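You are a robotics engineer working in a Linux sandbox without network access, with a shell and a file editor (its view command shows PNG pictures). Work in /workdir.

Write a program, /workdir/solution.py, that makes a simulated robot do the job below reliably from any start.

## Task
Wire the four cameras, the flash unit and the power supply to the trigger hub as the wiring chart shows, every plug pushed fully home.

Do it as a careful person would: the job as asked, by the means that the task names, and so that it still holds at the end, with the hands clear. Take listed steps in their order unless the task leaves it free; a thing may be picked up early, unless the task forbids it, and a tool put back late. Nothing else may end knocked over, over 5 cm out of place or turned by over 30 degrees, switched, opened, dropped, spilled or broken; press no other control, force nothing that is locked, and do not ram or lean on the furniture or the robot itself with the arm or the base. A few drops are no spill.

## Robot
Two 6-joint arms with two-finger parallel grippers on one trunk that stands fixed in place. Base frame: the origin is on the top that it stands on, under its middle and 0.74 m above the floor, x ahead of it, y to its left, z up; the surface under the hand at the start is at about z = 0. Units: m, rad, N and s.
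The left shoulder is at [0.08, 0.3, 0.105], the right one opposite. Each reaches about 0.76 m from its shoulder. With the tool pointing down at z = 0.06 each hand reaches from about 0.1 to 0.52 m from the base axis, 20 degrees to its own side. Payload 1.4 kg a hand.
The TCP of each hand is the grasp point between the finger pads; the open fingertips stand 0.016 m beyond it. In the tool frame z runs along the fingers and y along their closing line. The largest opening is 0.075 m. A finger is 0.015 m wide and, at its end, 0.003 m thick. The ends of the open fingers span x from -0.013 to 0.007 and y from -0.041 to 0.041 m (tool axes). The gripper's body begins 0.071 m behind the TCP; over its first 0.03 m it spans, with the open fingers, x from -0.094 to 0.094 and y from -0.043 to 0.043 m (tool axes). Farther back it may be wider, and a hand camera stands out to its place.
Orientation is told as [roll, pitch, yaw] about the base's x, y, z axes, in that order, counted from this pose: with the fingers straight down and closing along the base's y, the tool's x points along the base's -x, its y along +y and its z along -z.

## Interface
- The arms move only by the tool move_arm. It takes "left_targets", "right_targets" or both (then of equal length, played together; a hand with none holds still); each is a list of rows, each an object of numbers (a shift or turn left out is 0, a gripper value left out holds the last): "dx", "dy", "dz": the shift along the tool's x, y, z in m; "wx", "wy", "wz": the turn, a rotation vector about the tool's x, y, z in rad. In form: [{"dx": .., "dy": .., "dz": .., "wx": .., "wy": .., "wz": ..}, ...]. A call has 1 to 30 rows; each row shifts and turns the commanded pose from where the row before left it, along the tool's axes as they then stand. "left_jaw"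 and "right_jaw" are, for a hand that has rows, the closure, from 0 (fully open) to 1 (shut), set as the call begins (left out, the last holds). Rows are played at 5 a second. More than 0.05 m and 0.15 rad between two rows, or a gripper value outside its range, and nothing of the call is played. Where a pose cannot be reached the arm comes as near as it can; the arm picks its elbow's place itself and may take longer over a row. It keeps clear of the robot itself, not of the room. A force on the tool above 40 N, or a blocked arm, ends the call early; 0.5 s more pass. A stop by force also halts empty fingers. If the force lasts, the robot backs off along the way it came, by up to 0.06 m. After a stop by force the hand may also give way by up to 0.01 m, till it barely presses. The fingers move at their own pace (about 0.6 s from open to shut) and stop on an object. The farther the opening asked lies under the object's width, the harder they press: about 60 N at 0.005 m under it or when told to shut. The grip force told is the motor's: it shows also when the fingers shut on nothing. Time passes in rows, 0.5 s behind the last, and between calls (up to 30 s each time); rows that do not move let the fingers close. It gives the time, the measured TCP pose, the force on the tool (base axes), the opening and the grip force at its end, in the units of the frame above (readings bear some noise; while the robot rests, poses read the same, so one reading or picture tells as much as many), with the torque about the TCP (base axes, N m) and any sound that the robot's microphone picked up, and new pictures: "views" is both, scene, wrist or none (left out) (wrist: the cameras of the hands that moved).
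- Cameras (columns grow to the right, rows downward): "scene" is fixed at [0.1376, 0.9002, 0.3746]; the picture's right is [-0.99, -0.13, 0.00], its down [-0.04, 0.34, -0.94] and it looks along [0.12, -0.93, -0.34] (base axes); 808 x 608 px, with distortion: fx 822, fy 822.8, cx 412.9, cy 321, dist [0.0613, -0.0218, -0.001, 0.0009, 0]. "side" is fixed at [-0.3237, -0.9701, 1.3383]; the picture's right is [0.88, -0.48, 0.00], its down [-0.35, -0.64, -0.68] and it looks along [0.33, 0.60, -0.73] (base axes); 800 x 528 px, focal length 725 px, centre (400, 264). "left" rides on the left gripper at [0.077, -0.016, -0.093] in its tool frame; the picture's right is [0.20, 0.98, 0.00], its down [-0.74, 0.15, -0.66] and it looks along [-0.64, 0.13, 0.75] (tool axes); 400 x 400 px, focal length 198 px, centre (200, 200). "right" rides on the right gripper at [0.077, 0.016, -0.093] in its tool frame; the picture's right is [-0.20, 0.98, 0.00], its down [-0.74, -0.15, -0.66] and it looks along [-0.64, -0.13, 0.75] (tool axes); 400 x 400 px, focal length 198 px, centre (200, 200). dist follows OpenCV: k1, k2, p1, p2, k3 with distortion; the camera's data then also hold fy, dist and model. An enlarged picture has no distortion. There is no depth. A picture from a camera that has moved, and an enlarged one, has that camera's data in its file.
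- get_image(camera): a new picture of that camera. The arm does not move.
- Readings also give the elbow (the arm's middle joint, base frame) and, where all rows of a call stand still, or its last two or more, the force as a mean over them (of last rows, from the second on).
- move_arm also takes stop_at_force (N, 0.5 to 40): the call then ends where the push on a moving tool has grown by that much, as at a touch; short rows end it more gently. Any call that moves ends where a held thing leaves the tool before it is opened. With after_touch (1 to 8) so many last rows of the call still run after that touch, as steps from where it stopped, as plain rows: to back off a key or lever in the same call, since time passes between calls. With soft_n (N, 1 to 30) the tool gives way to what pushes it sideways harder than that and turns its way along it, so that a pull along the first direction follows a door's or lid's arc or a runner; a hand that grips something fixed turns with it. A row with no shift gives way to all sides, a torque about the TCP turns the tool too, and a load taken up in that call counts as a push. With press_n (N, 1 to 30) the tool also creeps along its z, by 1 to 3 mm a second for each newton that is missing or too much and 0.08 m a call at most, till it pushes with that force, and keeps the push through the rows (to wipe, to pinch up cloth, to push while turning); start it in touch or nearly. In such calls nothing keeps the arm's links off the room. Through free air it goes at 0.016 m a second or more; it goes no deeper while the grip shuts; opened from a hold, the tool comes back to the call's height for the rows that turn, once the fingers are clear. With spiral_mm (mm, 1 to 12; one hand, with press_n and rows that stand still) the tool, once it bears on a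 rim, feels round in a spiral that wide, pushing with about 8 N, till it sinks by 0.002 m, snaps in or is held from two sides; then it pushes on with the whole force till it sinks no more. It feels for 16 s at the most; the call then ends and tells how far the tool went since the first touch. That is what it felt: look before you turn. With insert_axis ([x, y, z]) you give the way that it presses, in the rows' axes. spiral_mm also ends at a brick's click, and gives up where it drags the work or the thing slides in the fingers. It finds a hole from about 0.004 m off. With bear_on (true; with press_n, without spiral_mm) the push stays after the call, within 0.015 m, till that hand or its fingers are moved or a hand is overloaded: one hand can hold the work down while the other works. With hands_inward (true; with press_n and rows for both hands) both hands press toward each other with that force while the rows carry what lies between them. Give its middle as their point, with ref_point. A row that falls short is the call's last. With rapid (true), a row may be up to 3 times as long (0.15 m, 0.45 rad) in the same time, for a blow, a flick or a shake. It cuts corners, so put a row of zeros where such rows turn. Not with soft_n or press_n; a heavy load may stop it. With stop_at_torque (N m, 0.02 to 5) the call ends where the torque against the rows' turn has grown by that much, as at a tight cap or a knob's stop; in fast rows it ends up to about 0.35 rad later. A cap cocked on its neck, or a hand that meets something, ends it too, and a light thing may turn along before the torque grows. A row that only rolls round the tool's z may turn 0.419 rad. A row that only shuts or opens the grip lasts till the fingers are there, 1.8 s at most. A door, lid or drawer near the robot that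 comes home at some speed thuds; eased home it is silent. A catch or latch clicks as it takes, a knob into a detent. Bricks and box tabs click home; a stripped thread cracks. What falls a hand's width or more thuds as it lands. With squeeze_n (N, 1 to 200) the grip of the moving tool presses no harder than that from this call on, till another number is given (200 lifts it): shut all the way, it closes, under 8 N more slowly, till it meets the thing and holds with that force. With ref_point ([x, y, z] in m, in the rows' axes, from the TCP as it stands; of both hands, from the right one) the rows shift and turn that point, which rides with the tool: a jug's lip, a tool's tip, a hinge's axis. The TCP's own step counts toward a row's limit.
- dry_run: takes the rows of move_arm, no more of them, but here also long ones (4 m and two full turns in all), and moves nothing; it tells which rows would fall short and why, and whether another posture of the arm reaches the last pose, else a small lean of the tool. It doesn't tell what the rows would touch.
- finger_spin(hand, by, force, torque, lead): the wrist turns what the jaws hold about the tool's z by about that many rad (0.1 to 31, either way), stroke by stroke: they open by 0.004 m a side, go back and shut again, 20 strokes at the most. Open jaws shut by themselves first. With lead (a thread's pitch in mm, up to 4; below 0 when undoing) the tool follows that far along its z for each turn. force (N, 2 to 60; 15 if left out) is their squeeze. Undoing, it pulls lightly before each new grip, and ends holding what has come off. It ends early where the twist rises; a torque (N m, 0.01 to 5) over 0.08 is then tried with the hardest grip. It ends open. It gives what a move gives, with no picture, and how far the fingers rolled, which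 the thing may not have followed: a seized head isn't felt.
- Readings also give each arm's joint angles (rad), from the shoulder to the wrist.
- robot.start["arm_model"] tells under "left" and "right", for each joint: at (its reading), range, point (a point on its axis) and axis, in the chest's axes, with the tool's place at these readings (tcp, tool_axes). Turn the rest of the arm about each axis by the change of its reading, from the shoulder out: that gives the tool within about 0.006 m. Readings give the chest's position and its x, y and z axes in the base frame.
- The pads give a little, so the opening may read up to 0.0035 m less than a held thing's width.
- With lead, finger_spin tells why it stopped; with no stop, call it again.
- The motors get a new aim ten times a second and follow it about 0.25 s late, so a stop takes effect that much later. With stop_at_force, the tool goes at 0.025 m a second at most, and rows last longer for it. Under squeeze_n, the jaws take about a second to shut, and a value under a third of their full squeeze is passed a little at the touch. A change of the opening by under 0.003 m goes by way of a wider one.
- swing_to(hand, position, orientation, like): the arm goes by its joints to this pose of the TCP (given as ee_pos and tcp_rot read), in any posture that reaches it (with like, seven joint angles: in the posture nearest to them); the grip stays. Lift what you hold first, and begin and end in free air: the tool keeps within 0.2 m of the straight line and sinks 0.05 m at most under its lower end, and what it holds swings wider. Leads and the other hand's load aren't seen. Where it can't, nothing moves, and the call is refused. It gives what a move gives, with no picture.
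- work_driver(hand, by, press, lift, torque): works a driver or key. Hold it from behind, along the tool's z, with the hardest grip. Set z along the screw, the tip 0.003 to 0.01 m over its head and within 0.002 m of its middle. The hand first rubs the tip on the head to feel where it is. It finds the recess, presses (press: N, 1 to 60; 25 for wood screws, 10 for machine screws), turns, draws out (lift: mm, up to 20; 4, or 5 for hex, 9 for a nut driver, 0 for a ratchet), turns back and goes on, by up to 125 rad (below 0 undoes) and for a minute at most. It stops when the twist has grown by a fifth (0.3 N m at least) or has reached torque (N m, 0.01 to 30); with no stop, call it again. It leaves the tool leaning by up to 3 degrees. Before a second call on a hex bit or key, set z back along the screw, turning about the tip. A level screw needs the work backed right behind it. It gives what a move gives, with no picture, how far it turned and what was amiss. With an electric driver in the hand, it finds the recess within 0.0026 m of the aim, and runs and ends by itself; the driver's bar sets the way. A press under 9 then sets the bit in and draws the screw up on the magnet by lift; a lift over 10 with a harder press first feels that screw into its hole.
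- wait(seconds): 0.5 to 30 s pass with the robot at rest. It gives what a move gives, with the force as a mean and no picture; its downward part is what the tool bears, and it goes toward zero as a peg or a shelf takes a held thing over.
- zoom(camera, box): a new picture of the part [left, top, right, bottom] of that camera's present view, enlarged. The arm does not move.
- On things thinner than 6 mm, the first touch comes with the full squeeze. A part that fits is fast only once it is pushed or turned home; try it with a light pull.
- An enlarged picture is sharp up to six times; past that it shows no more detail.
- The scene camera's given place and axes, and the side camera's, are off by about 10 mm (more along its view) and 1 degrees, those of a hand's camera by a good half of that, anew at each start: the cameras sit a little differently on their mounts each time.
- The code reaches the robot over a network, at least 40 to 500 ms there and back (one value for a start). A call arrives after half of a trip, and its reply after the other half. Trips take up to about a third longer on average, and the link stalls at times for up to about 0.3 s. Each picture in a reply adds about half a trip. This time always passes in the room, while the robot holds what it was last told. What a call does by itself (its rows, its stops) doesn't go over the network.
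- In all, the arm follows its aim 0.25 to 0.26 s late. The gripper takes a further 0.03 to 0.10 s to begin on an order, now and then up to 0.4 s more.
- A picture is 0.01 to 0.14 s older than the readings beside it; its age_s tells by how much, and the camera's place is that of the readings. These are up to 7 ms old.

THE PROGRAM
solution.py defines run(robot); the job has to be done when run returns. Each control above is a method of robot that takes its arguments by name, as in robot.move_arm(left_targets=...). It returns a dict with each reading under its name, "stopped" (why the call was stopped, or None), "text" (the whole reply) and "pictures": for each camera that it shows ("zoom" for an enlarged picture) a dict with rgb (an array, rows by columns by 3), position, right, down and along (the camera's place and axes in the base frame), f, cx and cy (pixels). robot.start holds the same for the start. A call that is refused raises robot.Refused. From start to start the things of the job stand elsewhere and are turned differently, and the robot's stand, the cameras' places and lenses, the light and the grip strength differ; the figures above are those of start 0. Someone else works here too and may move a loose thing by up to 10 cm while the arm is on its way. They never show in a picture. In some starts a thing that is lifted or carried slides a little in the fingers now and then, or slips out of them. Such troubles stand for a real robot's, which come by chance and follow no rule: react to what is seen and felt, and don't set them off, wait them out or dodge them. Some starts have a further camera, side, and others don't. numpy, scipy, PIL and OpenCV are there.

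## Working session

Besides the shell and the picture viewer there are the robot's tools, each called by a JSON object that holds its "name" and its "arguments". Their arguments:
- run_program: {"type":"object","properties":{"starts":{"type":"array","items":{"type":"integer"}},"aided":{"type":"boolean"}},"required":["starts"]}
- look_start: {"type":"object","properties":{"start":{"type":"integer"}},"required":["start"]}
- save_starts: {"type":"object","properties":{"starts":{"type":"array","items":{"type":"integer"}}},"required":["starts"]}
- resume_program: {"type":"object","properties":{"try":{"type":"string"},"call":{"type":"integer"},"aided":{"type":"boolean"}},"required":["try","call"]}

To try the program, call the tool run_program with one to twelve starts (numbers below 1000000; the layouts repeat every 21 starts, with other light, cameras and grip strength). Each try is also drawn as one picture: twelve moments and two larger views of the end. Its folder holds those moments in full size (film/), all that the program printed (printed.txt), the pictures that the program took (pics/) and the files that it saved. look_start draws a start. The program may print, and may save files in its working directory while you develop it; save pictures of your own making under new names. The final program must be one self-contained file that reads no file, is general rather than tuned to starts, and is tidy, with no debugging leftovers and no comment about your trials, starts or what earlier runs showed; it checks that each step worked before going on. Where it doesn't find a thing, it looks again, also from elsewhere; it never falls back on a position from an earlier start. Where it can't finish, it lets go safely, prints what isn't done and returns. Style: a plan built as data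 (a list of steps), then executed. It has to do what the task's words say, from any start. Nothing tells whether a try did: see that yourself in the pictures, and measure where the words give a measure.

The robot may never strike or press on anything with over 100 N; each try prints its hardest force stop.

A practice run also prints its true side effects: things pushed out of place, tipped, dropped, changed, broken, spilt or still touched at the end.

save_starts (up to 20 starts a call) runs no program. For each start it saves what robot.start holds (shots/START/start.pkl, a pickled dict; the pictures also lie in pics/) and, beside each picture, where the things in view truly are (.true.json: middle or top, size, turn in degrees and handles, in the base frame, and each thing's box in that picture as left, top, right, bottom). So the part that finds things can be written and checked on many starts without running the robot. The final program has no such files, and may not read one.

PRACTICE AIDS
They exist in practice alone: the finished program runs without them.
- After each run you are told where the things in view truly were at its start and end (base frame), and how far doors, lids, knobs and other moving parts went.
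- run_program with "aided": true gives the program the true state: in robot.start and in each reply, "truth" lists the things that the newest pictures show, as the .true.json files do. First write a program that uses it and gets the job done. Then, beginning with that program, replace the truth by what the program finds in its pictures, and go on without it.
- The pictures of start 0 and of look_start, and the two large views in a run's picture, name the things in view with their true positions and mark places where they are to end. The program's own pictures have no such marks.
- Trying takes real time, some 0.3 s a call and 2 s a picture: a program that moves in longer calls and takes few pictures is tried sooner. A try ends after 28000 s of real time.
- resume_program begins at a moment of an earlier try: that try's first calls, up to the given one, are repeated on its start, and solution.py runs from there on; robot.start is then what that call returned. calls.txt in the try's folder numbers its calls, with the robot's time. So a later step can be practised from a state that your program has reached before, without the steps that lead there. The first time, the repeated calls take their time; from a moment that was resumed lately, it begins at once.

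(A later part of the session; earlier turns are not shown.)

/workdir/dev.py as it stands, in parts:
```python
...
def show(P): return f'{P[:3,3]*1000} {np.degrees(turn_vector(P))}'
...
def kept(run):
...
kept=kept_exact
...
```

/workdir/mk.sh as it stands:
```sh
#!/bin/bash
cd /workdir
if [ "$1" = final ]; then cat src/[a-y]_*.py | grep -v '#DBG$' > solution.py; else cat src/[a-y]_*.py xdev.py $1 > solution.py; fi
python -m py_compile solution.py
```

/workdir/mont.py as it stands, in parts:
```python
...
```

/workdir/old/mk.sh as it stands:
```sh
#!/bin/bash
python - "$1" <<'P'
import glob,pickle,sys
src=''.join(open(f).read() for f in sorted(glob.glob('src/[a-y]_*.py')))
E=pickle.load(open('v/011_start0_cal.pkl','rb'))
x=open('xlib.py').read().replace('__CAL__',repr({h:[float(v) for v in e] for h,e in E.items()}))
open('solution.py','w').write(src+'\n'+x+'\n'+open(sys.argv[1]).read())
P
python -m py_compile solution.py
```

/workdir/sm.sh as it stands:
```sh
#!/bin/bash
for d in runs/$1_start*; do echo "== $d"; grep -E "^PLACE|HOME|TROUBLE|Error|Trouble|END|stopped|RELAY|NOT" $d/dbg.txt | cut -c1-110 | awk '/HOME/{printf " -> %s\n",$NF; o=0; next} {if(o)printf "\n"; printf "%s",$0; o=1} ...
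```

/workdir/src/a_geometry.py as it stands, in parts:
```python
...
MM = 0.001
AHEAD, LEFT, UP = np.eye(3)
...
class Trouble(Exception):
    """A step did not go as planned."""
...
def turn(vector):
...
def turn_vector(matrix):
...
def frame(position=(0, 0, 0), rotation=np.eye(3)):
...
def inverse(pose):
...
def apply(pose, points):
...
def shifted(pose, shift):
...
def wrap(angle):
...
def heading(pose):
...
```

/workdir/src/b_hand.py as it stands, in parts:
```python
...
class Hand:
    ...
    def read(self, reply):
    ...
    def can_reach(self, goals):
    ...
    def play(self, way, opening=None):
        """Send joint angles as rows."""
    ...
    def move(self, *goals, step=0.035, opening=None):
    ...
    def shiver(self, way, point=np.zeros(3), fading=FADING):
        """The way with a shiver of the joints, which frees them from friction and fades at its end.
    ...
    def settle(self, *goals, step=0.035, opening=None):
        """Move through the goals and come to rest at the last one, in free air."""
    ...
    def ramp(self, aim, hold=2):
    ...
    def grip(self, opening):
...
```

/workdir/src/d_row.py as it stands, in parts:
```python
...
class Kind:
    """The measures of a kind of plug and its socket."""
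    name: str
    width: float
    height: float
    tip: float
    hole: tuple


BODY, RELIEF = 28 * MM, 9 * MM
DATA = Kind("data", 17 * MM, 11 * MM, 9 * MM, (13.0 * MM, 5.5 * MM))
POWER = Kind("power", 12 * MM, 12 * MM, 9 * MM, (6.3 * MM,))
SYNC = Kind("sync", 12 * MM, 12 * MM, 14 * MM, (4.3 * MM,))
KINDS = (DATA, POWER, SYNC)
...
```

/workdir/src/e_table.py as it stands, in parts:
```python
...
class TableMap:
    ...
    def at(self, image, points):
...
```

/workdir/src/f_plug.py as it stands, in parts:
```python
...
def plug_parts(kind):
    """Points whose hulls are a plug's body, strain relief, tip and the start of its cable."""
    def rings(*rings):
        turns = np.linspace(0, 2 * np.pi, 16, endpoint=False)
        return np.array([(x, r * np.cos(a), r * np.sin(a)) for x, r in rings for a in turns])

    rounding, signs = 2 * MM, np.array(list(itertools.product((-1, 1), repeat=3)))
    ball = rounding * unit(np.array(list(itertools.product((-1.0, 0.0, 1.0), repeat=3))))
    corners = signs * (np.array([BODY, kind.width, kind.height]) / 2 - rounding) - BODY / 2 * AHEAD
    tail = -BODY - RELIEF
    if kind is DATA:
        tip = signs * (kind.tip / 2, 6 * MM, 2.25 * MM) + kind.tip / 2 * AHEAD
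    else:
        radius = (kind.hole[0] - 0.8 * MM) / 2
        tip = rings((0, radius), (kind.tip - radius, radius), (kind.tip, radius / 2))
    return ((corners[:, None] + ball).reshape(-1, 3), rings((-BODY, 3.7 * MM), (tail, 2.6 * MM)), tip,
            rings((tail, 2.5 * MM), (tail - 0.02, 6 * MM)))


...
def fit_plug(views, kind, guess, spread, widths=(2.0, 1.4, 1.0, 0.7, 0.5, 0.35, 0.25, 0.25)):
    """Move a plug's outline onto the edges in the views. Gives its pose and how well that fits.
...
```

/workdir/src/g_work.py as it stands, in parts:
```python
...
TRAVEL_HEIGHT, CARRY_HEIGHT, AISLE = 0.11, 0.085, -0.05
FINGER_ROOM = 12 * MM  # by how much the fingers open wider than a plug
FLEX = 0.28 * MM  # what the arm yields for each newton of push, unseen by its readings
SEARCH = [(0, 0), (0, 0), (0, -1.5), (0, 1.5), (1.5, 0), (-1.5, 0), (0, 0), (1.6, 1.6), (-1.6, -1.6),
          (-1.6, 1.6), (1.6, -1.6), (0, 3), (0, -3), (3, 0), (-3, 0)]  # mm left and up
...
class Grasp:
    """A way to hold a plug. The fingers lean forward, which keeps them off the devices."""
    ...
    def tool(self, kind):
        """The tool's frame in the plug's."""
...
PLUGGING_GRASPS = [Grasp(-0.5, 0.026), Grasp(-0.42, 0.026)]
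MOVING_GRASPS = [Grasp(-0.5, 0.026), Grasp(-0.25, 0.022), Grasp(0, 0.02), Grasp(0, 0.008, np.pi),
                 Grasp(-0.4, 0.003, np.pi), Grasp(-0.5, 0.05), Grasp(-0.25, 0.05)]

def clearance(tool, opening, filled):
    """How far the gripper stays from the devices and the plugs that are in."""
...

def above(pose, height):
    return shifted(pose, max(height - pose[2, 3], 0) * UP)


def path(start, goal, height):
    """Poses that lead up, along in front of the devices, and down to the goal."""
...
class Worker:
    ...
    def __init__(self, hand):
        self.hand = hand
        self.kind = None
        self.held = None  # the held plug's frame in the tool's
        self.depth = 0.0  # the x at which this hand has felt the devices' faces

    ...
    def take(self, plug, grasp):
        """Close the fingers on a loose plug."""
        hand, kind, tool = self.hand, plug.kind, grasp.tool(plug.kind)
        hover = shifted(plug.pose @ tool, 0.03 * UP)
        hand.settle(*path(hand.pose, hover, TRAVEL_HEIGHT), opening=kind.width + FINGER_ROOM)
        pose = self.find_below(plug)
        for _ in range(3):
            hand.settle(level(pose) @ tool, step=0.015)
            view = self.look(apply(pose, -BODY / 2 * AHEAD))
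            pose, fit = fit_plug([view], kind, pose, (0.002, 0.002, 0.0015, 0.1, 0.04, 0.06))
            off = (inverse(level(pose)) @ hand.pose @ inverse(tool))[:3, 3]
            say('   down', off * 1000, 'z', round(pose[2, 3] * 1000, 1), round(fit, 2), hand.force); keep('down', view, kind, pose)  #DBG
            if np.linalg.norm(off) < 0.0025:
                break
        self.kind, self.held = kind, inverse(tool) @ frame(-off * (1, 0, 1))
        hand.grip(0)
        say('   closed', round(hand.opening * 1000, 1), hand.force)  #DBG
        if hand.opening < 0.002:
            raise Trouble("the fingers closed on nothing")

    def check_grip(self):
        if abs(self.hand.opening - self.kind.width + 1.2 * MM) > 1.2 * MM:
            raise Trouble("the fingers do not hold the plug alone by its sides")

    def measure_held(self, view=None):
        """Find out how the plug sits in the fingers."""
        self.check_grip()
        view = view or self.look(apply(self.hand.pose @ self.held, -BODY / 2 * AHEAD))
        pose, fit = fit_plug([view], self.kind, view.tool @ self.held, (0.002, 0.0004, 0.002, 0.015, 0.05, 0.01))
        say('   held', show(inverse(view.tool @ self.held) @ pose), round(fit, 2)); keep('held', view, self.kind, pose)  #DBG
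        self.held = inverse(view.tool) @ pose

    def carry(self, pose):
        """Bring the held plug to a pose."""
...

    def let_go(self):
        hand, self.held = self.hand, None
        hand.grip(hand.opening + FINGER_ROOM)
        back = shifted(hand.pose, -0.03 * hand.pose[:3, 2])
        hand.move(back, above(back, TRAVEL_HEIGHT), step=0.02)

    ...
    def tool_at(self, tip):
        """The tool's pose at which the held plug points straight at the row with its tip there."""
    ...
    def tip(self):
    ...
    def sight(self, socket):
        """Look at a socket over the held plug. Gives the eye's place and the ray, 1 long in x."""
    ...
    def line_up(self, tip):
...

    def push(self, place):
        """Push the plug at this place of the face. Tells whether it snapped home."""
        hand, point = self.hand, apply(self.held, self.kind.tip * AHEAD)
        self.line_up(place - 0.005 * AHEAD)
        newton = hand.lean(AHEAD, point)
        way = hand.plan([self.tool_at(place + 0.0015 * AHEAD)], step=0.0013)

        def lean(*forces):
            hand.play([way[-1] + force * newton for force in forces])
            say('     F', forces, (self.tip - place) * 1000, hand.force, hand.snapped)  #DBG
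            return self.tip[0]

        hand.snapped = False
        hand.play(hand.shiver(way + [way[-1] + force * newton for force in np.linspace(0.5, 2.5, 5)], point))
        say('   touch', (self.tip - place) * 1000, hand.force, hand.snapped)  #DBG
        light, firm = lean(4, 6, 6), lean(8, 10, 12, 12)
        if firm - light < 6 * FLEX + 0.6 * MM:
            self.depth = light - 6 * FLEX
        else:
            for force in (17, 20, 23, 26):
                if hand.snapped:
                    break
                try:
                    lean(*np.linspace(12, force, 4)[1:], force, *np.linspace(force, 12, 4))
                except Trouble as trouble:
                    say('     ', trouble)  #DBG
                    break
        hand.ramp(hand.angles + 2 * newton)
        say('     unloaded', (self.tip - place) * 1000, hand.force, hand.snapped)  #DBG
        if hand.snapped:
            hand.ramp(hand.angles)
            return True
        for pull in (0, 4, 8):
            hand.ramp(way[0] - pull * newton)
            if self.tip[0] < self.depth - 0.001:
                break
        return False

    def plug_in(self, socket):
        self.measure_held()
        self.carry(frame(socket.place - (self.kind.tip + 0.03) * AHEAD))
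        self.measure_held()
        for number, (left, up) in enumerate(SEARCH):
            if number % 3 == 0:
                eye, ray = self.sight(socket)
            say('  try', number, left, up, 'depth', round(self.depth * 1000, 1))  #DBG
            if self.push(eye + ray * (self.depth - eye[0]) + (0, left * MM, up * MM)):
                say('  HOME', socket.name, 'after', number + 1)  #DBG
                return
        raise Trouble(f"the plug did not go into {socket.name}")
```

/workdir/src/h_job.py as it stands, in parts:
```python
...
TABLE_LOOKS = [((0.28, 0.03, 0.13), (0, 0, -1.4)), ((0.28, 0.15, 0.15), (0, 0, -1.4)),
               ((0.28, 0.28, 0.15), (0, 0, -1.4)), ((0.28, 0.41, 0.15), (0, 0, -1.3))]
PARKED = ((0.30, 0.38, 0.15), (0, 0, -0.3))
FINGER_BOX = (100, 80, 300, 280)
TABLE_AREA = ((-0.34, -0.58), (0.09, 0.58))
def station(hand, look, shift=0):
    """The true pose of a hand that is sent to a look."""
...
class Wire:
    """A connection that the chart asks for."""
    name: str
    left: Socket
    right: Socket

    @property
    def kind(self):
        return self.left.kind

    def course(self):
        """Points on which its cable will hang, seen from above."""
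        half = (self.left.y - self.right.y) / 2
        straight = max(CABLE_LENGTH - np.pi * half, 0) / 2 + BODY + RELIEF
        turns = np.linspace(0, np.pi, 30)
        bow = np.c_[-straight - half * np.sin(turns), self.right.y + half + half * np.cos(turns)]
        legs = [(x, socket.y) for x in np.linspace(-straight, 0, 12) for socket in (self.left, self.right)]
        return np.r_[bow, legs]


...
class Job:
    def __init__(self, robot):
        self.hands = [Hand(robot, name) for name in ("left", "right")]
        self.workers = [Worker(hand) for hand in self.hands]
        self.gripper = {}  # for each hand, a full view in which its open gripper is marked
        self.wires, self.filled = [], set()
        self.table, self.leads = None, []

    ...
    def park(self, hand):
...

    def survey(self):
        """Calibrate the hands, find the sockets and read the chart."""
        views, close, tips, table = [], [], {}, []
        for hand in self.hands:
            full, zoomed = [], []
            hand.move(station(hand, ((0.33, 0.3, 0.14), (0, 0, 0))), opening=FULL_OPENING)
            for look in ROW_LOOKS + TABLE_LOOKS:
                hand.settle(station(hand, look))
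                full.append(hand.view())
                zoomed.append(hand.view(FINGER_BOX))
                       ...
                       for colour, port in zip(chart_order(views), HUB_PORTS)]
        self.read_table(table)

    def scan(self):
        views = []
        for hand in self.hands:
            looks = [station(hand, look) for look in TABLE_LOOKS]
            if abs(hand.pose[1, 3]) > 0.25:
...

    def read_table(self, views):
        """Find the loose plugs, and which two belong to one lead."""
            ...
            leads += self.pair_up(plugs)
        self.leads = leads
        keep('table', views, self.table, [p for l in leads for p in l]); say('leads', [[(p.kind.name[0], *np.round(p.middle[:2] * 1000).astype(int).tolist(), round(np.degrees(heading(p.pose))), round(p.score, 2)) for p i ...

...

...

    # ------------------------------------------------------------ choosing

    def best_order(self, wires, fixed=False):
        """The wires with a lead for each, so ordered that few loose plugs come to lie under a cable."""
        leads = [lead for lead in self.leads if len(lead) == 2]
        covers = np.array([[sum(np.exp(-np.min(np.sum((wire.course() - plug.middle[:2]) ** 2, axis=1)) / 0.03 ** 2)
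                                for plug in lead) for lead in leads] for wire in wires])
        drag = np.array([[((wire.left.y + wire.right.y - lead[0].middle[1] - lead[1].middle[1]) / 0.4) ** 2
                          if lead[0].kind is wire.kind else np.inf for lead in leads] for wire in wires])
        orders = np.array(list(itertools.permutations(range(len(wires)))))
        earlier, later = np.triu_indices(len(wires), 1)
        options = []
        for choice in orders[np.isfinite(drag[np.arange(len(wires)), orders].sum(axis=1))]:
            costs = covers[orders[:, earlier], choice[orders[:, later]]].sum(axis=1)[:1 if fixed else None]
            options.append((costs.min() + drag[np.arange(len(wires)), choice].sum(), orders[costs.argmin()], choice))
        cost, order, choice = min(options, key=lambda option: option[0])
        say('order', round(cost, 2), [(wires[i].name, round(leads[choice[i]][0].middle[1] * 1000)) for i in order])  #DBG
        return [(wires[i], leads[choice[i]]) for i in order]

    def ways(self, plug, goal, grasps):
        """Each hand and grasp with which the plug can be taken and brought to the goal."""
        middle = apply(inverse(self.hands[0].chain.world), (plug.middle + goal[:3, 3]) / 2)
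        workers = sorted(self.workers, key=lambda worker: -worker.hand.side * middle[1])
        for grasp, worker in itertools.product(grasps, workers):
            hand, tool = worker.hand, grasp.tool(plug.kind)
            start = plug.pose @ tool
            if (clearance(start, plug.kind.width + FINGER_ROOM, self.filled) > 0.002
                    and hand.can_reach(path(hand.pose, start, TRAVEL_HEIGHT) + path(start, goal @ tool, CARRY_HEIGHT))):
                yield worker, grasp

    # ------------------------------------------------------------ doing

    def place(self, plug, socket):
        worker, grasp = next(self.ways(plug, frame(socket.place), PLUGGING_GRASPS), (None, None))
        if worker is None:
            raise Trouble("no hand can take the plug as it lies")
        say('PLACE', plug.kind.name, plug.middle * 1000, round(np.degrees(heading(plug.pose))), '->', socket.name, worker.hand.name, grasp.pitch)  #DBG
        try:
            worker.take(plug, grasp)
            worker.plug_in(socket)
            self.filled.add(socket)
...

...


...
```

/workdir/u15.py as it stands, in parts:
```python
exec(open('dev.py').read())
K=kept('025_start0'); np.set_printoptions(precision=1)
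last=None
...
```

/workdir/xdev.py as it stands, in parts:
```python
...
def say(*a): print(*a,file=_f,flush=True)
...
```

```bash
cd /workdir && cat u8.py | head -30; for s in 0 1 2; do grep "^leads" runs/027_start$s/dbg.txt | tail -1; grep "^order" runs/027_start$s/dbg.txt | head -1; done
```

```text
from dev import *
out=[]
def draw(M,P):
    im=np.full(M.seen.shape+(3,),60,np.float32)*M.seen[...,None]
    for k,c in((DATA,(160,60,60)),(POWER,(0,100,195)),(SYNC,(195,195,195))): im+=M.colour[k][...,None]*c
    im=np.ascontiguousarray(im.clip(0,255).astype(np.uint8)[::-1,::-1]); H,W=im.shape[:2]
    px=lambda p:(int(W-1-(p[1]-M.low[1])/M.pitch),int(H-1-(p[0]-M.low[0])/M.pitch))
    for i,p in enumerate(P):
        cv2.arrowedLine(im,px(p.tail),px(p.pose[:3,3]),(0,255,0),1); cv2.putText(im,f'{i}:{p.score:.2f}',px(p.pose[:3,3]+[0.012,0.02,0]),0,.36,(0,255,255))
    return im
if __name__=='__main__':
  for run in RUNS:
    ch,S,views=pickle.load(open(f'v/{run}_n.pkl','rb')); t=time.time()
    M=TableMap([vs[0] for h in ch for vs in S[h][6:]],(-0.33,-0.56),(0.07,0.56)); t1=time.time()
    P=[p for k in KINDS for p in M.plugs(k)]; t2=time.time(); D=[p for p in P if p.kind is DATA]
    C=np.array([M.follow(p,D) for p in D]); print(run,t1-t,t2-t1,time.time()-t2)
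    for i,c in enumerate(C): o=np.argsort(c)[:2]; print('  ',i,o,c[o],end='')
    print()
    import __main__
    R=[]
    for L in np.arange(0.29,0.39,0.01):
        M.follow.__globals__['CABLE_LENGTH']=L; R.append([M.follow(p,D).min() for p in D[:8]] if run==RUNS[1] else [0])
    M.follow.__globals__['CABLE_LENGTH']=0.35; print('   L',0.29+0.01*np.argmin(R,0))
    out.append(draw(M,P))
  mont(out,'v/a.png',2)
leads [[('d', -150, 194, -30, 0.95), ('d', -184, 135, -30, 0.98)], [('d', -39, -5, 10, 0.97)], [('d', -105, 79, -25, 0.94), ('d', -146, -55, -50, 0.84)], [('p', -105, 377, 20, 1.0), ('p', -79, 315, 20, 0.99)], [('s', -83, -316, 5, 0.89), ('s', -76, -384, 5, 0.96)]]
order 2.97 [('the blue camera', -165), ('the yellow camera', -4), ('the green camera', 79), ('the flash unit', -316), ('the red camera', 194), ('the power supply', 377)]
leads [[('d', -34, 94, -25, 0.99), ('d', -63, 34, -25, 0.97)], [('p', -51, 240, 0, 0.99), ('p', -56, 170, 0, 0.99)], [('s', -131, -291, -25, 0.96), ('s', -163, -350, -25, 1.0)]]
order 3.9 [('the yellow camera', -169), ('the blue camera', -26), ('the red camera', 209), ('the green camera', 94), ('the power supply', 241), ('the flash unit', -291)]
leads [[('d', -136, -168, 20, 0.95), ('d', -113, -231, 20, 0.99)], [('d', -103, -39, 15, 0.84), ('d', -85, -104, 15, 0.97)], [('d', -53, 32, -25, 0.96)], [('p', -54, 355, -20, 0.91), ('p', -81, 292, -25, 0.9)], [('s', -71, -345, 40, 0.97), ('s', -26, -399, 35, 0.98)]]
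order 2.95 [('the red camera', 237), ('the green camera', 91), ('the yellow camera', -168), ('the blue camera', -39), ('the power supply', 354), ('the flash unit', -344)]
```

```bash
cd /workdir && cat > u16.py <<'EOF'
exec(open('dev.py').read())
np.set_printoptions(precision=2)
K=kept('025_start0')+kept('027_start0')+kept('027_start2')
sel={}
for i,k in enumerate(K):
    if k[0]=='socket': sel.setdefault((K[i-1][2].name,k[2].name),K[i-1])
src=open('src/f_plug.py').read()
for r in(1,2,3,4):
    exec(src.replace('rounding, signs = 2 * MM',f'rounding, signs = {r} * MM'))
    out=[]
    for key,k in list(sel.items())[:6]:
        v,kind,pose=k[1:]
        P,f=fit_plug([v],kind,pose,(0.01,0.004,0.005,0.015,0.05,0.01))
        d=(inverse(pose)@P); out.append(f'{key[0][0]} dx {d[0,3]*1000:5.1f} pit {np.degrees(turn_vector(d)[1]):4.1f} f {f:.2f}')
    print(r,' | '.join(out))
EOF
python u16.py
```

```text
1 s dx   5.0 pit  0.5 f 0.85 | p dx   4.9 pit  0.2 f 0.86 | d dx   3.1 pit  1.0 f 0.83 | d dx   3.6 pit  0.8 f 0.91 | d dx   3.3 pit  0.9 f 0.90 | d dx   4.1 pit  0.7 f 0.91
2 s dx   0.5 pit -0.3 f 0.95 | p dx   0.4 pit -0.2 f 0.94 | d dx  -0.4 pit  0.2 f 0.86 | d dx  -0.7 pit  0.4 f 0.93 | d dx  -0.4 pit  0.2 f 0.91 | d dx  -0.3 pit  0.1 f 0.92
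3 s dx  -4.6 pit -1.1 f 0.96 | p dx  -4.4 pit -0.8 f 0.94 | d dx  -4.6 pit -0.4 f 0.85 | d dx  -5.6 pit  0.1 f 0.92 | d dx  -5.2 pit -0.1 f 0.91 | d dx  -4.5 pit -0.5 f 0.91
4 s dx -10.1 pit -1.6 f 0.93 | p dx  -9.2 pit -1.5 f 0.93 | d dx  -9.9 pit -0.6 f 0.77 | d dx -10.0 pit -0.6 f 0.80 | d dx  -9.5 pit -0.9 f 0.84 | d dx  -7.8 pit -1.6 f 0.81
```

```bash
cd /workdir && python - <<'EOF'
p='src/d_row.py'; s=open(p).read()
s=s.replace("    tip: float\n    hole: tuple","    rounding: float\n    tip: float\n    hole: tuple")
s=s.replace('11 * MM, 9 * MM, (13','11 * MM, 2.5 * MM, 9 * MM, (13').replace('12 * MM, 9 * MM, (6.3','12 * MM, 3 * MM, 9 * MM, (6.3').replace('12 * MM, 14 * MM, (4.3','12 * MM, 3 * MM, 14 * MM, (4.3')
open(p,'w').write(s)
p='src/f_plug.py'; s=open(p).read()
s=s.replace("rounding, signs = 2 * MM, np.array","rounding, signs = kind.rounding, np.array")
open(p,'w').write(s)
p='src/g_work.py'; s=open(p).read()
a=s.index('    def push(self'); b=s.index('    def plug_in')
s=s[:a]+'''    def push(self, place):
        """Push the plug at this place of the face. Tells whether it snapped home."""
        hand, point = self.hand, apply(self.held, self.kind.tip * AHEAD)
        self.line_up(place - 0.005 * AHEAD)
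        newton = hand.lean(AHEAD, point)
        way = hand.plan([self.tool_at(place + 0.0015 * AHEAD)], step=0.0013)

        def press(force):
            """How deep the tip stands after a short push."""
            rise = np.linspace(LIGHT_PUSH, force, int((force - LIGHT_PUSH) / 3) + 2)
            hand.play([way[-1] + push * newton for push in (*rise, *rise[::-1])])
            say('     F', force, (self.tip - place) * 1000, hand.force, hand.snapped)  #DBG
            return self.tip[0] - LIGHT_PUSH * FLEX

        hand.snapped = False
        hand.play(hand.shiver(way + [way[-1] + push * newton for push in np.linspace(0.5, 2.5, 5)], point))
        say('   touch', (self.tip - place) * 1000, hand.force, hand.snapped)  #DBG
        touched = press(LIGHT_PUSH + 1)
        if press(13) < touched + 1.2 * MM and not hand.snapped:
            self.depth = touched
        else:
            for force in (18, 22, 26):
                if not hand.snapped:
                    press(force)
        if hand.snapped:
            hand.ramp(hand.angles)
            say('     unloaded', (self.tip - place) * 1000, hand.force, hand.snapped)  #DBG
            return True
        for pull in (0, 4, 8):
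            hand.ramp(way[0] - pull * newton)
            if self.tip[0] < self.depth - 0.001:
                break
        return False

'''+s[b:]
s=s.replace("FLEX = 0.28","LIGHT_PUSH = 4\nFLEX = 0.28")
s=s.replace('''        self.measure_held()
        for number, (left, up) in enumerate(SEARCH):
            if number % 3 == 0:
                eye, ray = self.sight(socket)
''','''        self.measure_held()
        for number, (left, up) in enumerate(SEARCH):
            if number % 3 == 0:
                eye, ray = self.sight(socket)
            if clearance(frame(socket.place) @ inverse(self.held), self.hand.opening, ()) < 0.002:
                raise Trouble("the plug sits too deep in the fingers")
''')
s=s.replace('''    def let_go(self):''','''    def shift(self, pose):
        """Bring the held plug to a pose near by, just above the table."""
        goal = pose @ inverse(self.held)
        self.hand.move(shifted(self.hand.pose, 0.015 * UP), shifted(goal, 0.015 * UP), goal, step=0.012)

    def lay_flat(self, side):
        """Tip a plug that stood on its narrow side so far that it falls flat when it is let go."""
        plug = self.hand.pose @ self.held
        self.hand.move(*(shifted(plug, height * UP) @ frame(rotation=turn(roll * side * AHEAD)) @ inverse(self.held)
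                         for height, roll in ((0.03, 0), (0.03, 0.8), (0.02, 0.8))), step=0.012)

    def let_go(self):''')
s=s.replace('''    def check_grip(self):
        if abs(self.hand.opening - self.kind.width + 1.2 * MM) > 1.2 * MM:
            raise Trouble("the fingers do not hold the plug alone by its sides")
''','''    def holds(self, width):
        return abs(self.hand.opening - width + 1.2 * MM) < 1.3 * MM
''')
s=s.replace('''        self.check_grip()
''','''        if not self.holds(self.kind.width):
            raise Trouble("the fingers do not hold the plug alone by its sides")
''')
s=s.replace("Grasp(-0.5, 0.05), Grasp(-0.25, 0.05)]","Grasp(-0.5, 0.05), Grasp(-0.5, 0.062), Grasp(-0.25, 0.062)]")
s=s.replace('''
    @property
    def on_cable(self):
        return self.back > BODY + RELIEF
''','')
s=s.replace('''def above(pose, height):''','''def room_to_take(kind, pose, filled, grasp=PLUGGING_GRASPS[0]):
    return clearance(pose @ grasp.tool(kind), kind.width + FINGER_ROOM, filled)


def above(pose, height):''')
open(p,'w').write(s)

p='src/h_job.py'; s=open(p).read()
a=s.index('    # ------------------------------------------------------------ choosing')
s=s[:a]+'''    # ------------------------------------------------------------ choosing

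    def best_order(self, wires, fixed=False):
        """The wires with a lead for each, so ordered that few loose plugs get covered by cables."""
        leads = [lead for lead in self.leads if len(lead) == 2]
        covers = np.array([[sum(wire.covers(plug.kind, plug.pose) for plug in lead) for lead in leads]
                           for wire in wires])
        drag = np.array([[((wire.left.y + wire.right.y - lead[0].middle[1] - lead[1].middle[1]) / 0.4) ** 2
                          if lead[0].kind is wire.kind else np.inf for lead in leads] for wire in wires])
        numbers = np.arange(len(wires))
        orders = np.array(list(itertools.permutations(numbers)))
        earlier, later = np.triu_indices(len(wires), 1)
        options = []
        for choice in orders[np.isfinite(drag[numbers, orders].sum(axis=1))]:
            costs = covers[orders[:, earlier], choice[orders[:, later]]].sum(axis=1)[:1 if fixed else None]
            options.append((costs.min() + drag[numbers, choice].sum(), orders[costs.argmin()], choice))
        cost, order, choice = min(options, key=lambda option: option[0])
        say('order', round(cost, 2), [(wires[i].name, round(leads[choice[i]][0].middle[1] * 1000)) for i in order])  #DBG
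        return {wires[i]: leads[choice[i]] for i in order}

    def next_ends(self, wire):
        """The plugs of a wire that are still loose, each with its socket, the better one to start with first."""
        empty = [socket for socket in wire.sockets if socket not in self.filled]
        if len(empty) == 1:
            return [(lead[0], empty[0]) for lead in self.leads if len(lead) == 1 and lead[0].kind is wire.kind]
        lead = self.best_order([other for other in self.wires if not self.filled & set(other.sockets)], True)[wire]

        def cost(end):
            plug, other, socket = lead[end], lead[1 - end], empty[end]
            outward = (socket.y - plug.middle[1]) * (1 - 2 * end)
            return (abs(outward - 0.06) + max(-outward, 0)
                    + 2 * (room_to_take(plug.kind, plug.pose, self.filled) < 0.002)
                    + (room_to_take(other.kind, other.pose, {socket}) < 0.004))

        return [(lead[end], empty[end]) for end in sorted((0, 1), key=cost)]

    def way(self, plug, goals, grasps):
        """The first goal, hand and grasp with which the plug can be taken and brought there."""
        for goal, grasp in itertools.product(goals, grasps):
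            if room_to_take(plug.kind, plug.pose, self.filled, grasp) < 0.002:
                continue
            middle = apply(inverse(self.hands[0].chain.world), (plug.middle + goal[:3, 3]) / 2)
            start, end = plug.pose @ grasp.tool(plug.kind), goal @ grasp.tool(plug.kind)
            for worker in sorted(self.workers, key=lambda worker: -worker.hand.side * middle[1]):
                if worker.hand.can_reach(path(worker.hand.pose, start, TRAVEL_HEIGHT) + path(start, end, CARRY_HEIGHT)):
                    return goal, worker, grasp
        return None

    def better_spots(self, plug):
        """Poses near a plug's from which it would be easy to take, the best first."""
        taken = ndimage.uniform_filter(sum(self.table.colour.values()), 25)
        hanging = [wire for wire in self.wires if self.filled >= set(wire.sockets)]
        spots = []
        for x, y, angle in itertools.product(np.arange(-0.16, -0.05, 0.015), np.arange(-0.075, 0.08, 0.015),
                                             {0, np.clip(heading(plug.pose), -0.5, 0.5)}):
            middle = np.array([x, np.clip(plug.middle[1], -0.35, 0.35) + y, plug.middle[2]])
            pose = frame(middle, turn(angle * UP)) @ frame(BODY / 2 * AHEAD)
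            distance = np.linalg.norm(middle - plug.middle)
            if distance > 0.02 and room_to_take(plug.kind, pose, self.filled) > 0.012:
                spots.append((distance / 0.05 + 3 * self.table.at(taken, middle[None])[0]
                              + 0.5 * abs(wrap(angle - heading(plug.pose)))
                              + sum(wire.covers(plug.kind, pose) for wire in hanging), pose))
        return [pose for _, pose in sorted(spots, key=lambda spot: spot[0])][:30:5]

    # ------------------------------------------------------------ doing

    def rearrange(self, plug):
        """Move a plug that cannot be plugged in from where it lies."""
        way = self.way(plug, self.better_spots(plug), MOVING_GRASPS)
        if way is None:
            raise Trouble("no hand can take the plug as it lies")
        goal, worker, grasp = way
        say('RELAY', plug.kind.name, plug.middle * 1000, round(np.degrees(heading(plug.pose))), '->', show(goal), worker.hand.name, grasp.pitch, grasp.back, round(grasp.yaw))  #DBG
        worker.take(plug, grasp)
        worker.shift(goal)
        raise Trouble("the plug first had to be moved")

    def connect(self, attempt, wire, count):
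        """Plug in an end of a wire, after which so many of its two are in."""
        if len(self.filled & set(wire.sockets)) >= count:
            return
        self.scan(attempt)
        ends = self.next_ends(wire)
        plug, socket = ends[attempt // 2 % len(ends)]
        way = self.way(plug, [frame(socket.place)], PLUGGING_GRASPS)
        if way is None:
            self.rearrange(plug)
        _, worker, grasp = way
        say('PLACE', plug.kind.name, plug.middle * 1000, round(np.degrees(heading(plug.pose))), '->', socket.name, worker.hand.name, grasp.pitch)  #DBG
        worker.take(plug, grasp)
        if plug.kind is DATA and worker.holds(DATA.height):
            worker.lay_flat((-1) ** attempt)
            raise Trouble("the plug stood on its narrow side")
        try:
            worker.plug_in(socket)
        except Trouble:
            if worker.hand.pose[2, 3] > 0.03 and worker.hand.opening > 0.003:
                worker.carry(plug.pose)
            raise
        self.filled.add(socket)

    def clear_hands(self):
        """Let go of what is held and take both hands out of the way."""
        for worker in self.workers:
            for _ in range(3):
                try:
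                    if worker.busy:
                        self.table_changed = True
                        worker.let_go()
                        self.park(worker.hand)
                        worker.busy = False
                    break
                except Trouble as trouble:
                    print(trouble)
                    say('TROUBLE clearing', trouble)  #DBG


@dataclass
class Step:
    text: str
    action: object
    arguments: tuple = ()
    attempts: int = 8


def execute(job, plan):
    """Do the steps in turn, each again till it has worked. Tells whether all did."""
    for number, step in enumerate(plan):
        for attempt in range(step.attempts):
            try:
                step.action(attempt, *step.arguments)
                break
            except Trouble as trouble:
                print(f"{step.text}: {trouble}")
                say('TROUBLE', trouble)  #DBG
            finally:
                job.clear_hands()
        else:
            print("Not done:", "; ".join(left.text for left in plan[number:]))
            say('NOT DONE', len(job.filled))  #DBG
            return False
    return True


def run(robot):
    job = Job(robot)
    if execute(job, [Step("find the sockets, the chart and the leads, to wire the hub", job.survey, attempts=3)]):
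        plan = [Step(f"plug in end {end} of the lead of {wire.name}", job.connect, (wire, end))
                for wire in job.wires for end in (1, 2)]
        execute(job, plan)
'''
s=s.replace('''    def course(self):''','''    @property
    def sockets(self):
        return self.left, self.right

    def covers(self, kind, pose):
        """How much its cable and plugs, once in, are in the way of taking a plug at this pose."""
        nearest = np.linalg.norm(self.course() - apply(pose, -BODY / 2 * AHEAD)[:2], axis=1).min()
        return np.exp(-(nearest / 0.03) ** 2) + 2 * (room_to_take(kind, pose, self.sockets) < 0.004)

    def course(self):''')
s=s.replace("    def survey(self):","    def survey(self, attempt):")
s=s.replace('''            full, zoomed = [], []
''','''            full, zoomed = [], []
            hand.chain.world = np.eye(4)
''')
s=s.replace("hand.settle(station(hand, look))","hand.settle(station(hand, look, OTHER_LOOKS[attempt]))")
s=s.replace("        self.read_table(table)\n","        self.read_table(table)\n        self.wires = list(self.best_order(self.wires))\n")
s=s.replace("    def scan(self):\n        views = []\n","    def scan(self, attempt):\n        \"\"\"Look the table over again, unless nothing has been touched since the last time.\"\"\"\n        if not self.table_changed and not attempt:\n            return\n        views = []\n")
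s=s.replace("looks = [station(hand, look) for look in TABLE_LOOKS]","looks = [station(hand, look, OTHER_LOOKS[attempt // 2 % 3]) for look in TABLE_LOOKS]")
s=s.replace("        self.leads = leads\n","        self.leads, self.table_changed = leads, False\n")
s=s.replace("self.table, self.leads = None, []","self.table, self.leads, self.table_changed = None, [], True")
s=s.replace("FINGER_BOX =","OTHER_LOOKS = [(0, 0, 0), (0.04, 0.04, -0.01), (-0.02, -0.04, -0.02)]  # shifts for looking again\nFINGER_BOX =")
open(p,'w').write(s)
p='src/g_work.py'; s=open(p).read()
s=s.replace("        self.kind = None\n        self.held = None","        self.busy = False  # whether the hand has gone for a plug and is not yet back\n        self.kind = None\n        self.held = None")
s=s.replace("        hover = shifted(plug.pose @ tool, 0.03 * UP)\n","        hover, self.busy = shifted(plug.pose @ tool, 0.03 * UP), True\n")
s=s.replace("hand.grip(hand.opening + FINGER_ROOM)","hand.grip(min(hand.opening + FINGER_ROOM, 0.035))")
open(p,'w').write(s)
EOF
grep -n "def station" -A6 src/h_job.py | head -8; ./mk.sh
```

```text
15:def station(hand, look, shift=0):
16-    """The true pose of a hand that is sent to a look."""
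17-    position, angles = look
18-    mirror = np.array([1, hand.side, 1])
19-    pose = tool_pose((np.array(position) + shift) * mirror, np.array(angles) * mirror * hand.side)
20-    return hand.chain.true_pose(hand.chain.solve(pose, hand.chain.home))
21-
```

{"name": "run_program", "arguments": {"starts": [0,1,2]}}

```text
start 0: the program ran to its end; ended at 771 s after 452 calls; force stops 0; side effects: none; picture: runs/028_start0/film.png
truly, at the start (base frame, m): power lead middle [0.245, 0.35, 0.003]; power plug middle [0.329, 0.421, 0.006], turned -68.0 degrees; power plug middle [0.355, 0.358, 0.006], turned -68.0 degrees; sync lead middle [0.253, -0.32, 0.003]; sync plug middle [0.356, -0.275, 0.006], turned -84.0 degrees; sync plug middle [0.362, -0.343, 0.006], turned -84.0 degrees; data lead middle [0.176, 0.259, 0.003]; data plug middle [0.284, 0.237, 0.006], turned -120.0 degrees; data plug middle [0.25, 0.178, 0.006], turned -120.0 degrees; data lead middle [0.216, 0.138, 0.003]; data plug middle [0.327, 0.121, 0.006], turned -122.0 degrees; data plug middle [0.291, 0.063, 0.006], turned -122.0 degrees; data lead middle [0.279, 0.052, 0.003]; data plug middle [0.387, 0.037, 0.006], turned -116.0 degrees; data plug middle [0.358, -0.024, 0.006], turned -116.0 degrees; data lead middle [0.256, -0.184, 0.003]
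truly, at the end (base frame, m): power lead middle [0.245, 0.35, 0.003]; power plug middle [0.329, 0.421, 0.006], turned -68.0 degrees; power plug middle [0.355, 0.358, 0.006], turned -68.0 degrees; sync lead middle [0.253, -0.32, 0.003]; sync plug middle [0.356, -0.275, 0.006], turned -84.0 degrees; sync plug middle [0.362, -0.343, 0.006], turned -84.0 degrees; data lead middle [0.324, 0.136, 0.025]; data plug middle [0.421, 0.205, 0.05], turned -90.0 degrees; data plug middle [0.421, 0.06, 0.05], turned -90.0 degrees; data lead middle [0.309, 0.158, 0.018]; data plug middle [0.421, 0.268, 0.05], turned -90.0 degrees; data plug middle [0.284, -0.02, 0.009], turned 158.0 degrees; data lead middle [0.322, -0.072, 0.025]; data plug middle [0.421, -0.02, 0.05], turned -90.0 degrees; data plug middle [0.421, -0.125, 0.05], turned -90.0 degrees; data lead middle [0.256, -0.184, 0.003]
plug in end 2 of the lead of the red camera: the plug sits too deep in the fingers
plug in end 2 of the lead of the red camera: the fingers do not hold the plug alone by its sides
plug in end 2 of the lead of the red camera: the plug is no longer where it was seen
plug in end 2 of the lead of the red camera: the plug is no longer where it was seen
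plug in end 2 of the lead of the red camera: the plug is no longer where it was seen
plug in end 2 of the lead of the red camera: the plug is no longer where it was seen
plug in end 2 of the lead of the red camera: the fingers do not hold the plug alone by its sides
plug in end 2 of the lead of the red camera: the plug is no longer where it was seen
Not done: plug in end 2 of the lead of the red camera; plug in end 1 of the lead of the power supply; plug in end 2 of the lead of the power supply; plug in end 1 of the lead of the blue camera; plug in end 2 of the lead of the blue camera; plug in end 1 of the lead of the flash unit; plug in end 2 of the lead of the flash unit

start 1: the program ran to its end; ended at 1641 s after 913 calls; force stops 0; side effects: none; picture: runs/028_start1/film.png
truly, at the start (base frame, m): power lead middle [0.277, 0.259, 0.004]; power plug middle [0.384, 0.283, 0.006], turned -95.0 degrees; power plug middle [0.377, 0.216, 0.006], turned -95.0 degrees; sync lead middle [0.196, -0.233, 0.003]; sync plug middle [0.307, -0.251, 0.006], turned -117.0 degrees; sync plug middle [0.276, -0.312, 0.006], turned -117.0 degrees; data lead middle [0.211, 0.23, 0.003]; data plug middle [0.319, 0.252, 0.006], turned -97.0 degrees; data plug middle [0.311, 0.185, 0.006], turned -97.0 degrees; data lead middle [0.285, 0.14, 0.003]; data plug middle [0.399, 0.138, 0.006], turned -116.0 degrees; data plug middle [0.369, 0.077, 0.006], turned -116.0 degrees; data lead middle [0.224, -0.013, 0.005]; data plug middle [0.334, 0.017, 0.006], turned -94.0 degrees; data plug middle [0.322, -0.049, 0.006], turned -91.0 degrees; data lead middle [0.198, -0.104, 0.004]
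truly, at the end (base frame, m): power lead middle [0.381, 0.19, 0.049]; power plug middle [0.418, 0.338, 0.05], turned -84.0 degrees; power plug middle [0.421, 0.14, 0.05], turned -90.0 degrees; sync lead middle [0.329, -0.159, 0.028]; sync plug middle [0.423, -0.06, 0.05], turned -90.0 degrees; sync plug middle [0.423, -0.26, 0.05], turned -91.0 degrees; data lead middle [0.325, 0.186, 0.026]; data plug middle [0.421, 0.268, 0.05], turned -90.0 degrees; data plug middle [0.42, 0.101, 0.05], turned -92.0 degrees; data lead middle [0.363, -0.12, 0.032]; data plug middle [0.421, -0.02, 0.05], turned -88.0 degrees; data plug middle [0.42, -0.123, 0.05], turned -95.0 degrees; data lead middle [0.331, 0.104, 0.035]; data plug middle [0.421, 0.205, 0.05], turned -89.0 degrees; data plug middle [0.421, 0.06, 0.05], turned -90.0 degrees; data lead middle [0.338, -0.063, 0.033]
plug in end 1 of the lead of the yellow camera: the plug first had to be moved
plug in end 1 of the lead of the yellow camera: the plug first had to be moved
plug in end 2 of the lead of the yellow camera: the plug is no longer where it was seen
plug in end 2 of the lead of the yellow camera: the plug is no longer where it was seen
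plug in end 2 of the lead of the yellow camera: the plug is no longer where it was seen
plug in end 2 of the lead of the yellow camera: the plug is no longer where it was seen
plug in end 2 of the lead of the yellow camera: the plug is no longer where it was seen
plug in end 2 of the lead of the yellow camera: the plug is no longer where it was seen
plug in end 2 of the lead of the yellow camera: the plug stood on its narrow side
plug in end 2 of the lead of the red camera: the fingers closed on nothing
plug in end 2 of the lead of the blue camera: the plug first had to be moved
plug in end 2 of the lead of the blue camera: the plug first had to be moved
plug in end 2 of the lead of the flash unit: the plug sits too deep in the fingers

start 2: the program ran to its end; ended at 1049 s after 545 calls; force stops 0; side effects: none; picture: runs/028_start2/film.png
truly, at the start (base frame, m): power lead middle [0.273, 0.405, 0.003]; power plug middle [0.382, 0.396, 0.006], turned -113.0 degrees; power plug middle [0.355, 0.334, 0.006], turned -113.0 degrees; sync lead middle [0.305, -0.397, 0.003]; sync plug middle [0.366, -0.304, 0.006], turned -51.0 degrees; sync plug middle [0.409, -0.357, 0.006], turned -51.0 degrees; data lead middle [0.231, 0.227, 0.003]; data plug middle [0.328, 0.278, 0.006], turned -80.0 degrees; data plug middle [0.34, 0.211, 0.006], turned -80.0 degrees; data lead middle [0.266, 0.056, 0.003]; data plug middle [0.347, 0.131, 0.006], turned -65.0 degrees; data plug middle [0.375, 0.069, 0.006], turned -65.0 degrees; data lead middle [0.241, -0.06, 0.003]; data plug middle [0.331, 0.001, 0.006], turned -74.0 degrees; data plug middle [0.35, -0.064, 0.006], turned -74.0 degrees; data lead middle [0.213, -0.195, 0.003]
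truly, at the end (base frame, m): power lead middle [0.329, 0.24, 0.029]; power plug middle [0.421, 0.34, 0.049], turned -90.0 degrees; power plug middle [0.421, 0.14, 0.05], turned -90.0 degrees; sync lead middle [0.328, -0.159, 0.029]; sync plug middle [0.423, -0.06, 0.05], turned -90.0 degrees; sync plug middle [0.423, -0.26, 0.049], turned -90.0 degrees; data lead middle [0.325, 0.188, 0.024]; data plug middle [0.421, 0.268, 0.05], turned -90.0 degrees; data plug middle [0.419, 0.102, 0.049], turned -96.0 degrees; data lead middle [0.324, 0.132, 0.025]; data plug middle [0.421, 0.205, 0.05], turned -90.0 degrees; data plug middle [0.421, 0.06, 0.05], turned -90.0 degrees; data lead middle [0.331, -0.082, 0.028]; data plug middle [0.421, 0.02, 0.05], turned -90.0 degrees; data plug middle [0.421, -0.188, 0.05], turned -90.0 degrees; data lead middle [0.322, -0.076, 0.024]
plug in end 2 of the lead of the green camera: the plug first had to be moved
```

```bash
cd /workdir; ./sm.sh 028
```

```text
== runs/028_start0
PLACE data [-77.5 -63.8   5.5] -25 -> camera 3 from the left right -0.5 -> 1
PLACE data [-37.5  -6.3   5.5] 5 -> CAM 4 right -0.5 -> 1
PLACE data [-182.5  135.     5.5] -30 -> CAM 2 left -0.5 -> 1
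PLACE data [-131.3  188.7    5.5] 60 -> camera 2 from the left left -0.5 -> 1
PLACE data [-102.5   77.5    5.5] -5 -> camera 1 from the left left -0.5 -> 1
PLACE data [-147.5  -86.3    5.5] -95 -> CAM 1 left -0.5
TROUBLE the plug sits too deep in the fingers
PLACE data [-158.8  110.     5.5] -115 -> CAM 1 left -0.5
TROUBLE the fingers do not hold the plug alone by its sides
PLACE data [-157.5   72.5    5.5] 110 -> CAM 1 right -0.5
TROUBLE the plug is no longer where it was seen
PLACE data [-158.8   75.     5.5] 110 -> CAM 1 right -0.5
TROUBLE the plug is no longer where it was seen
PLACE data [-150.   -66.3    5.5] 50 -> CAM 1 right -0.5
TROUBLE the plug is no longer where it was seen
PLACE data [-150.   -66.3    5.5] 50 -> CAM 1 right -0.5
TROUBLE the plug is no longer where it was seen
PLACE data [-157.5   71.2    5.5] -85 -> CAM 1 left -0.5
TROUBLE the fingers do not hold the plug alone by its sides
PLACE data [-156.3   81.2    5.5] -85 -> CAM 1 left -0.5
TROUBLE the plug is no longer where it was seen
NOT DONE 5
END 671 cpu 60
== runs/028_start1
RELAY data [-62.5  33.7   5.5] -25 -> [-57.3  -2.2   5.5] [  0.   0. -25.] left -0.5 0.026 0
TROUBLE the plug first had to be moved
RELAY data [-70.    2.5   5.5] -35 -> [-57.7  25.8   5.5] [  0.    0.  -28.6] left -0.5 0.026 0
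TROUBLE the plug first had to be moved
PLACE data [-32.5  93.7   5.5] -25 -> CAM 4 left -0.5 -> 1
PLACE data [-63.8  -1.3   5.5] 10 -> camera 3 from the left right -0.5
TROUBLE the plug is no longer where it was seen
PLACE data [-62.5  -1.3   5.5] 10 -> camera 3 from the left right -0.5
TROUBLE the plug is no longer where it was seen
PLACE data [-63.8  -2.5   5.5] 10 -> camera 3 from the left right -0.5
TROUBLE the plug is no longer where it was seen
PLACE data [-63.8  -2.5   5.5] 10 -> camera 3 from the left right -0.5
TROUBLE the plug is no longer where it was seen
RELAY data [-173.8  -20.     5.5] -160 -> [-147.7  -56.7    5.5] [  0.    0.  -28.6] left -0.25 0.022 0
TROUBLE the plug is no longer where it was seen
RELAY data [-175.   -20.     5.5] -160 -> [-147.7  -56.7    5.5] [  0.    0.  -28.6] left -0.25 0.022 0
TROUBLE the plug is no longer where it was seen
PLACE data [-61.3  -1.3   5.5] 10 -> camera 3 from the left right -0.5
TROUBLE the plug stood on its narrow side
PLACE data [-72.5   6.2   5.5] 55 -> camera 3 from the left right -0.5 -> 1
PLACE power [-50. 240.   6.] -5 -> the supply's OUT left -0.5 -> 1
PLACE power [-55.  173.7   6. ] -20 -> POWER left -0.5 -> 1
PLACE data [-118.8  142.5    5.5] -5 -> CAM 1 left -0.5 -> 7
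PLACE data [-103.8  203.7    5.5] 50 -> camera 1 from the left left -0.5
TROUBLE the fingers closed on nothing
PLACE data [-116.3  231.2    5.5] 60 -> camera 1 from the left left -0.5 -> 1
PLACE data [-101.3  -27.5    5.5] 0 -> camera 2 from the left left -0.5 -> 1
PLACE data [ -77.5 -102.5    5.5] -55 -> CAM 2 right -0.5 -> 1
PLACE data [-97.5 -86.3   5.5] -85 -> CAM 3 left -0.5 -> 1
RELAY data [-175.  -147.5    5.5] -80 -> [-132.7 -124.2    5.5] [  0.    0.  -28.6] left -0.5 0.026 0
TROUBLE the plug first had to be moved
RELAY data [-143.8 -121.3    5.5] -60 -> [-102.7 -113.     5.5] [  0.    0.  -28.6] left -0.5 0.026 0
TROUBLE the plug first had to be moved
PLACE data [-118.8 -111.3    5.5] -50 -> camera 4 from the left right -0.5 -> 1
PLACE sync [-132.5 -290.     6. ] -25 -> FLASH right -0.5 -> 1
PLACE sync [-152.5 -336.3    6. ] -80 -> the flash's SYNC right -0.5
TROUBLE the plug sits too deep in the fingers
PLACE sync [-152.5 -331.3    6. ] -80 -> the flash's SYNC right -0.5 -> 1
END 1509 cpu 102
== runs/028_start2
PLACE data [-92.5 170.    5.5] 10 -> CAM 1 left -0.5 -> 1
PLACE data [-98.8 232.5   5.5] 50 -> camera 1 from the left left -0.5 -> 1
PLACE data [-87.5  88.7   5.5] 25 -> camera 2 from the left left -0.5 -> 1
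RELAY data [-52.5  32.5   5.5] -25 -> [-42.3  -3.4   5.5] [  0.   0. -25.] left -0.5 0.05 0
TROUBLE the plug first had to be moved
PLACE data [-51.3   1.2   5.5] -35 -> CAM 2 left -0.5 -> 1
PLACE data [-135.  -167.5    5.5] 20 -> CAM 4 right -0.5 -> 1
PLACE data [-101.3 -223.8    5.5] -45 -> camera 3 from the left right -0.5 -> 1
PLACE data [-105.   -41.3    5.5] 10 -> CAM 3 left -0.5 -> 1
PLACE data [ -81.3 -103.8    5.5] -15 -> camera 4 from the left right -0.5 -> 1
PLACE power [-87.5 295.    6. ] -25 -> POWER left -0.5 -> 1
PLACE power [-57.5 328.7   6. ] 55 -> the supply's OUT left -0.5 -> 1
PLACE sync [ -70.  -343.8    6. ] 40 -> FLASH right -0.5 -> 1
PLACE sync [ -53.8 -332.5    6. ] -55 -> the flash's SYNC right -0.5 -> 1
END 920 cpu 63
```

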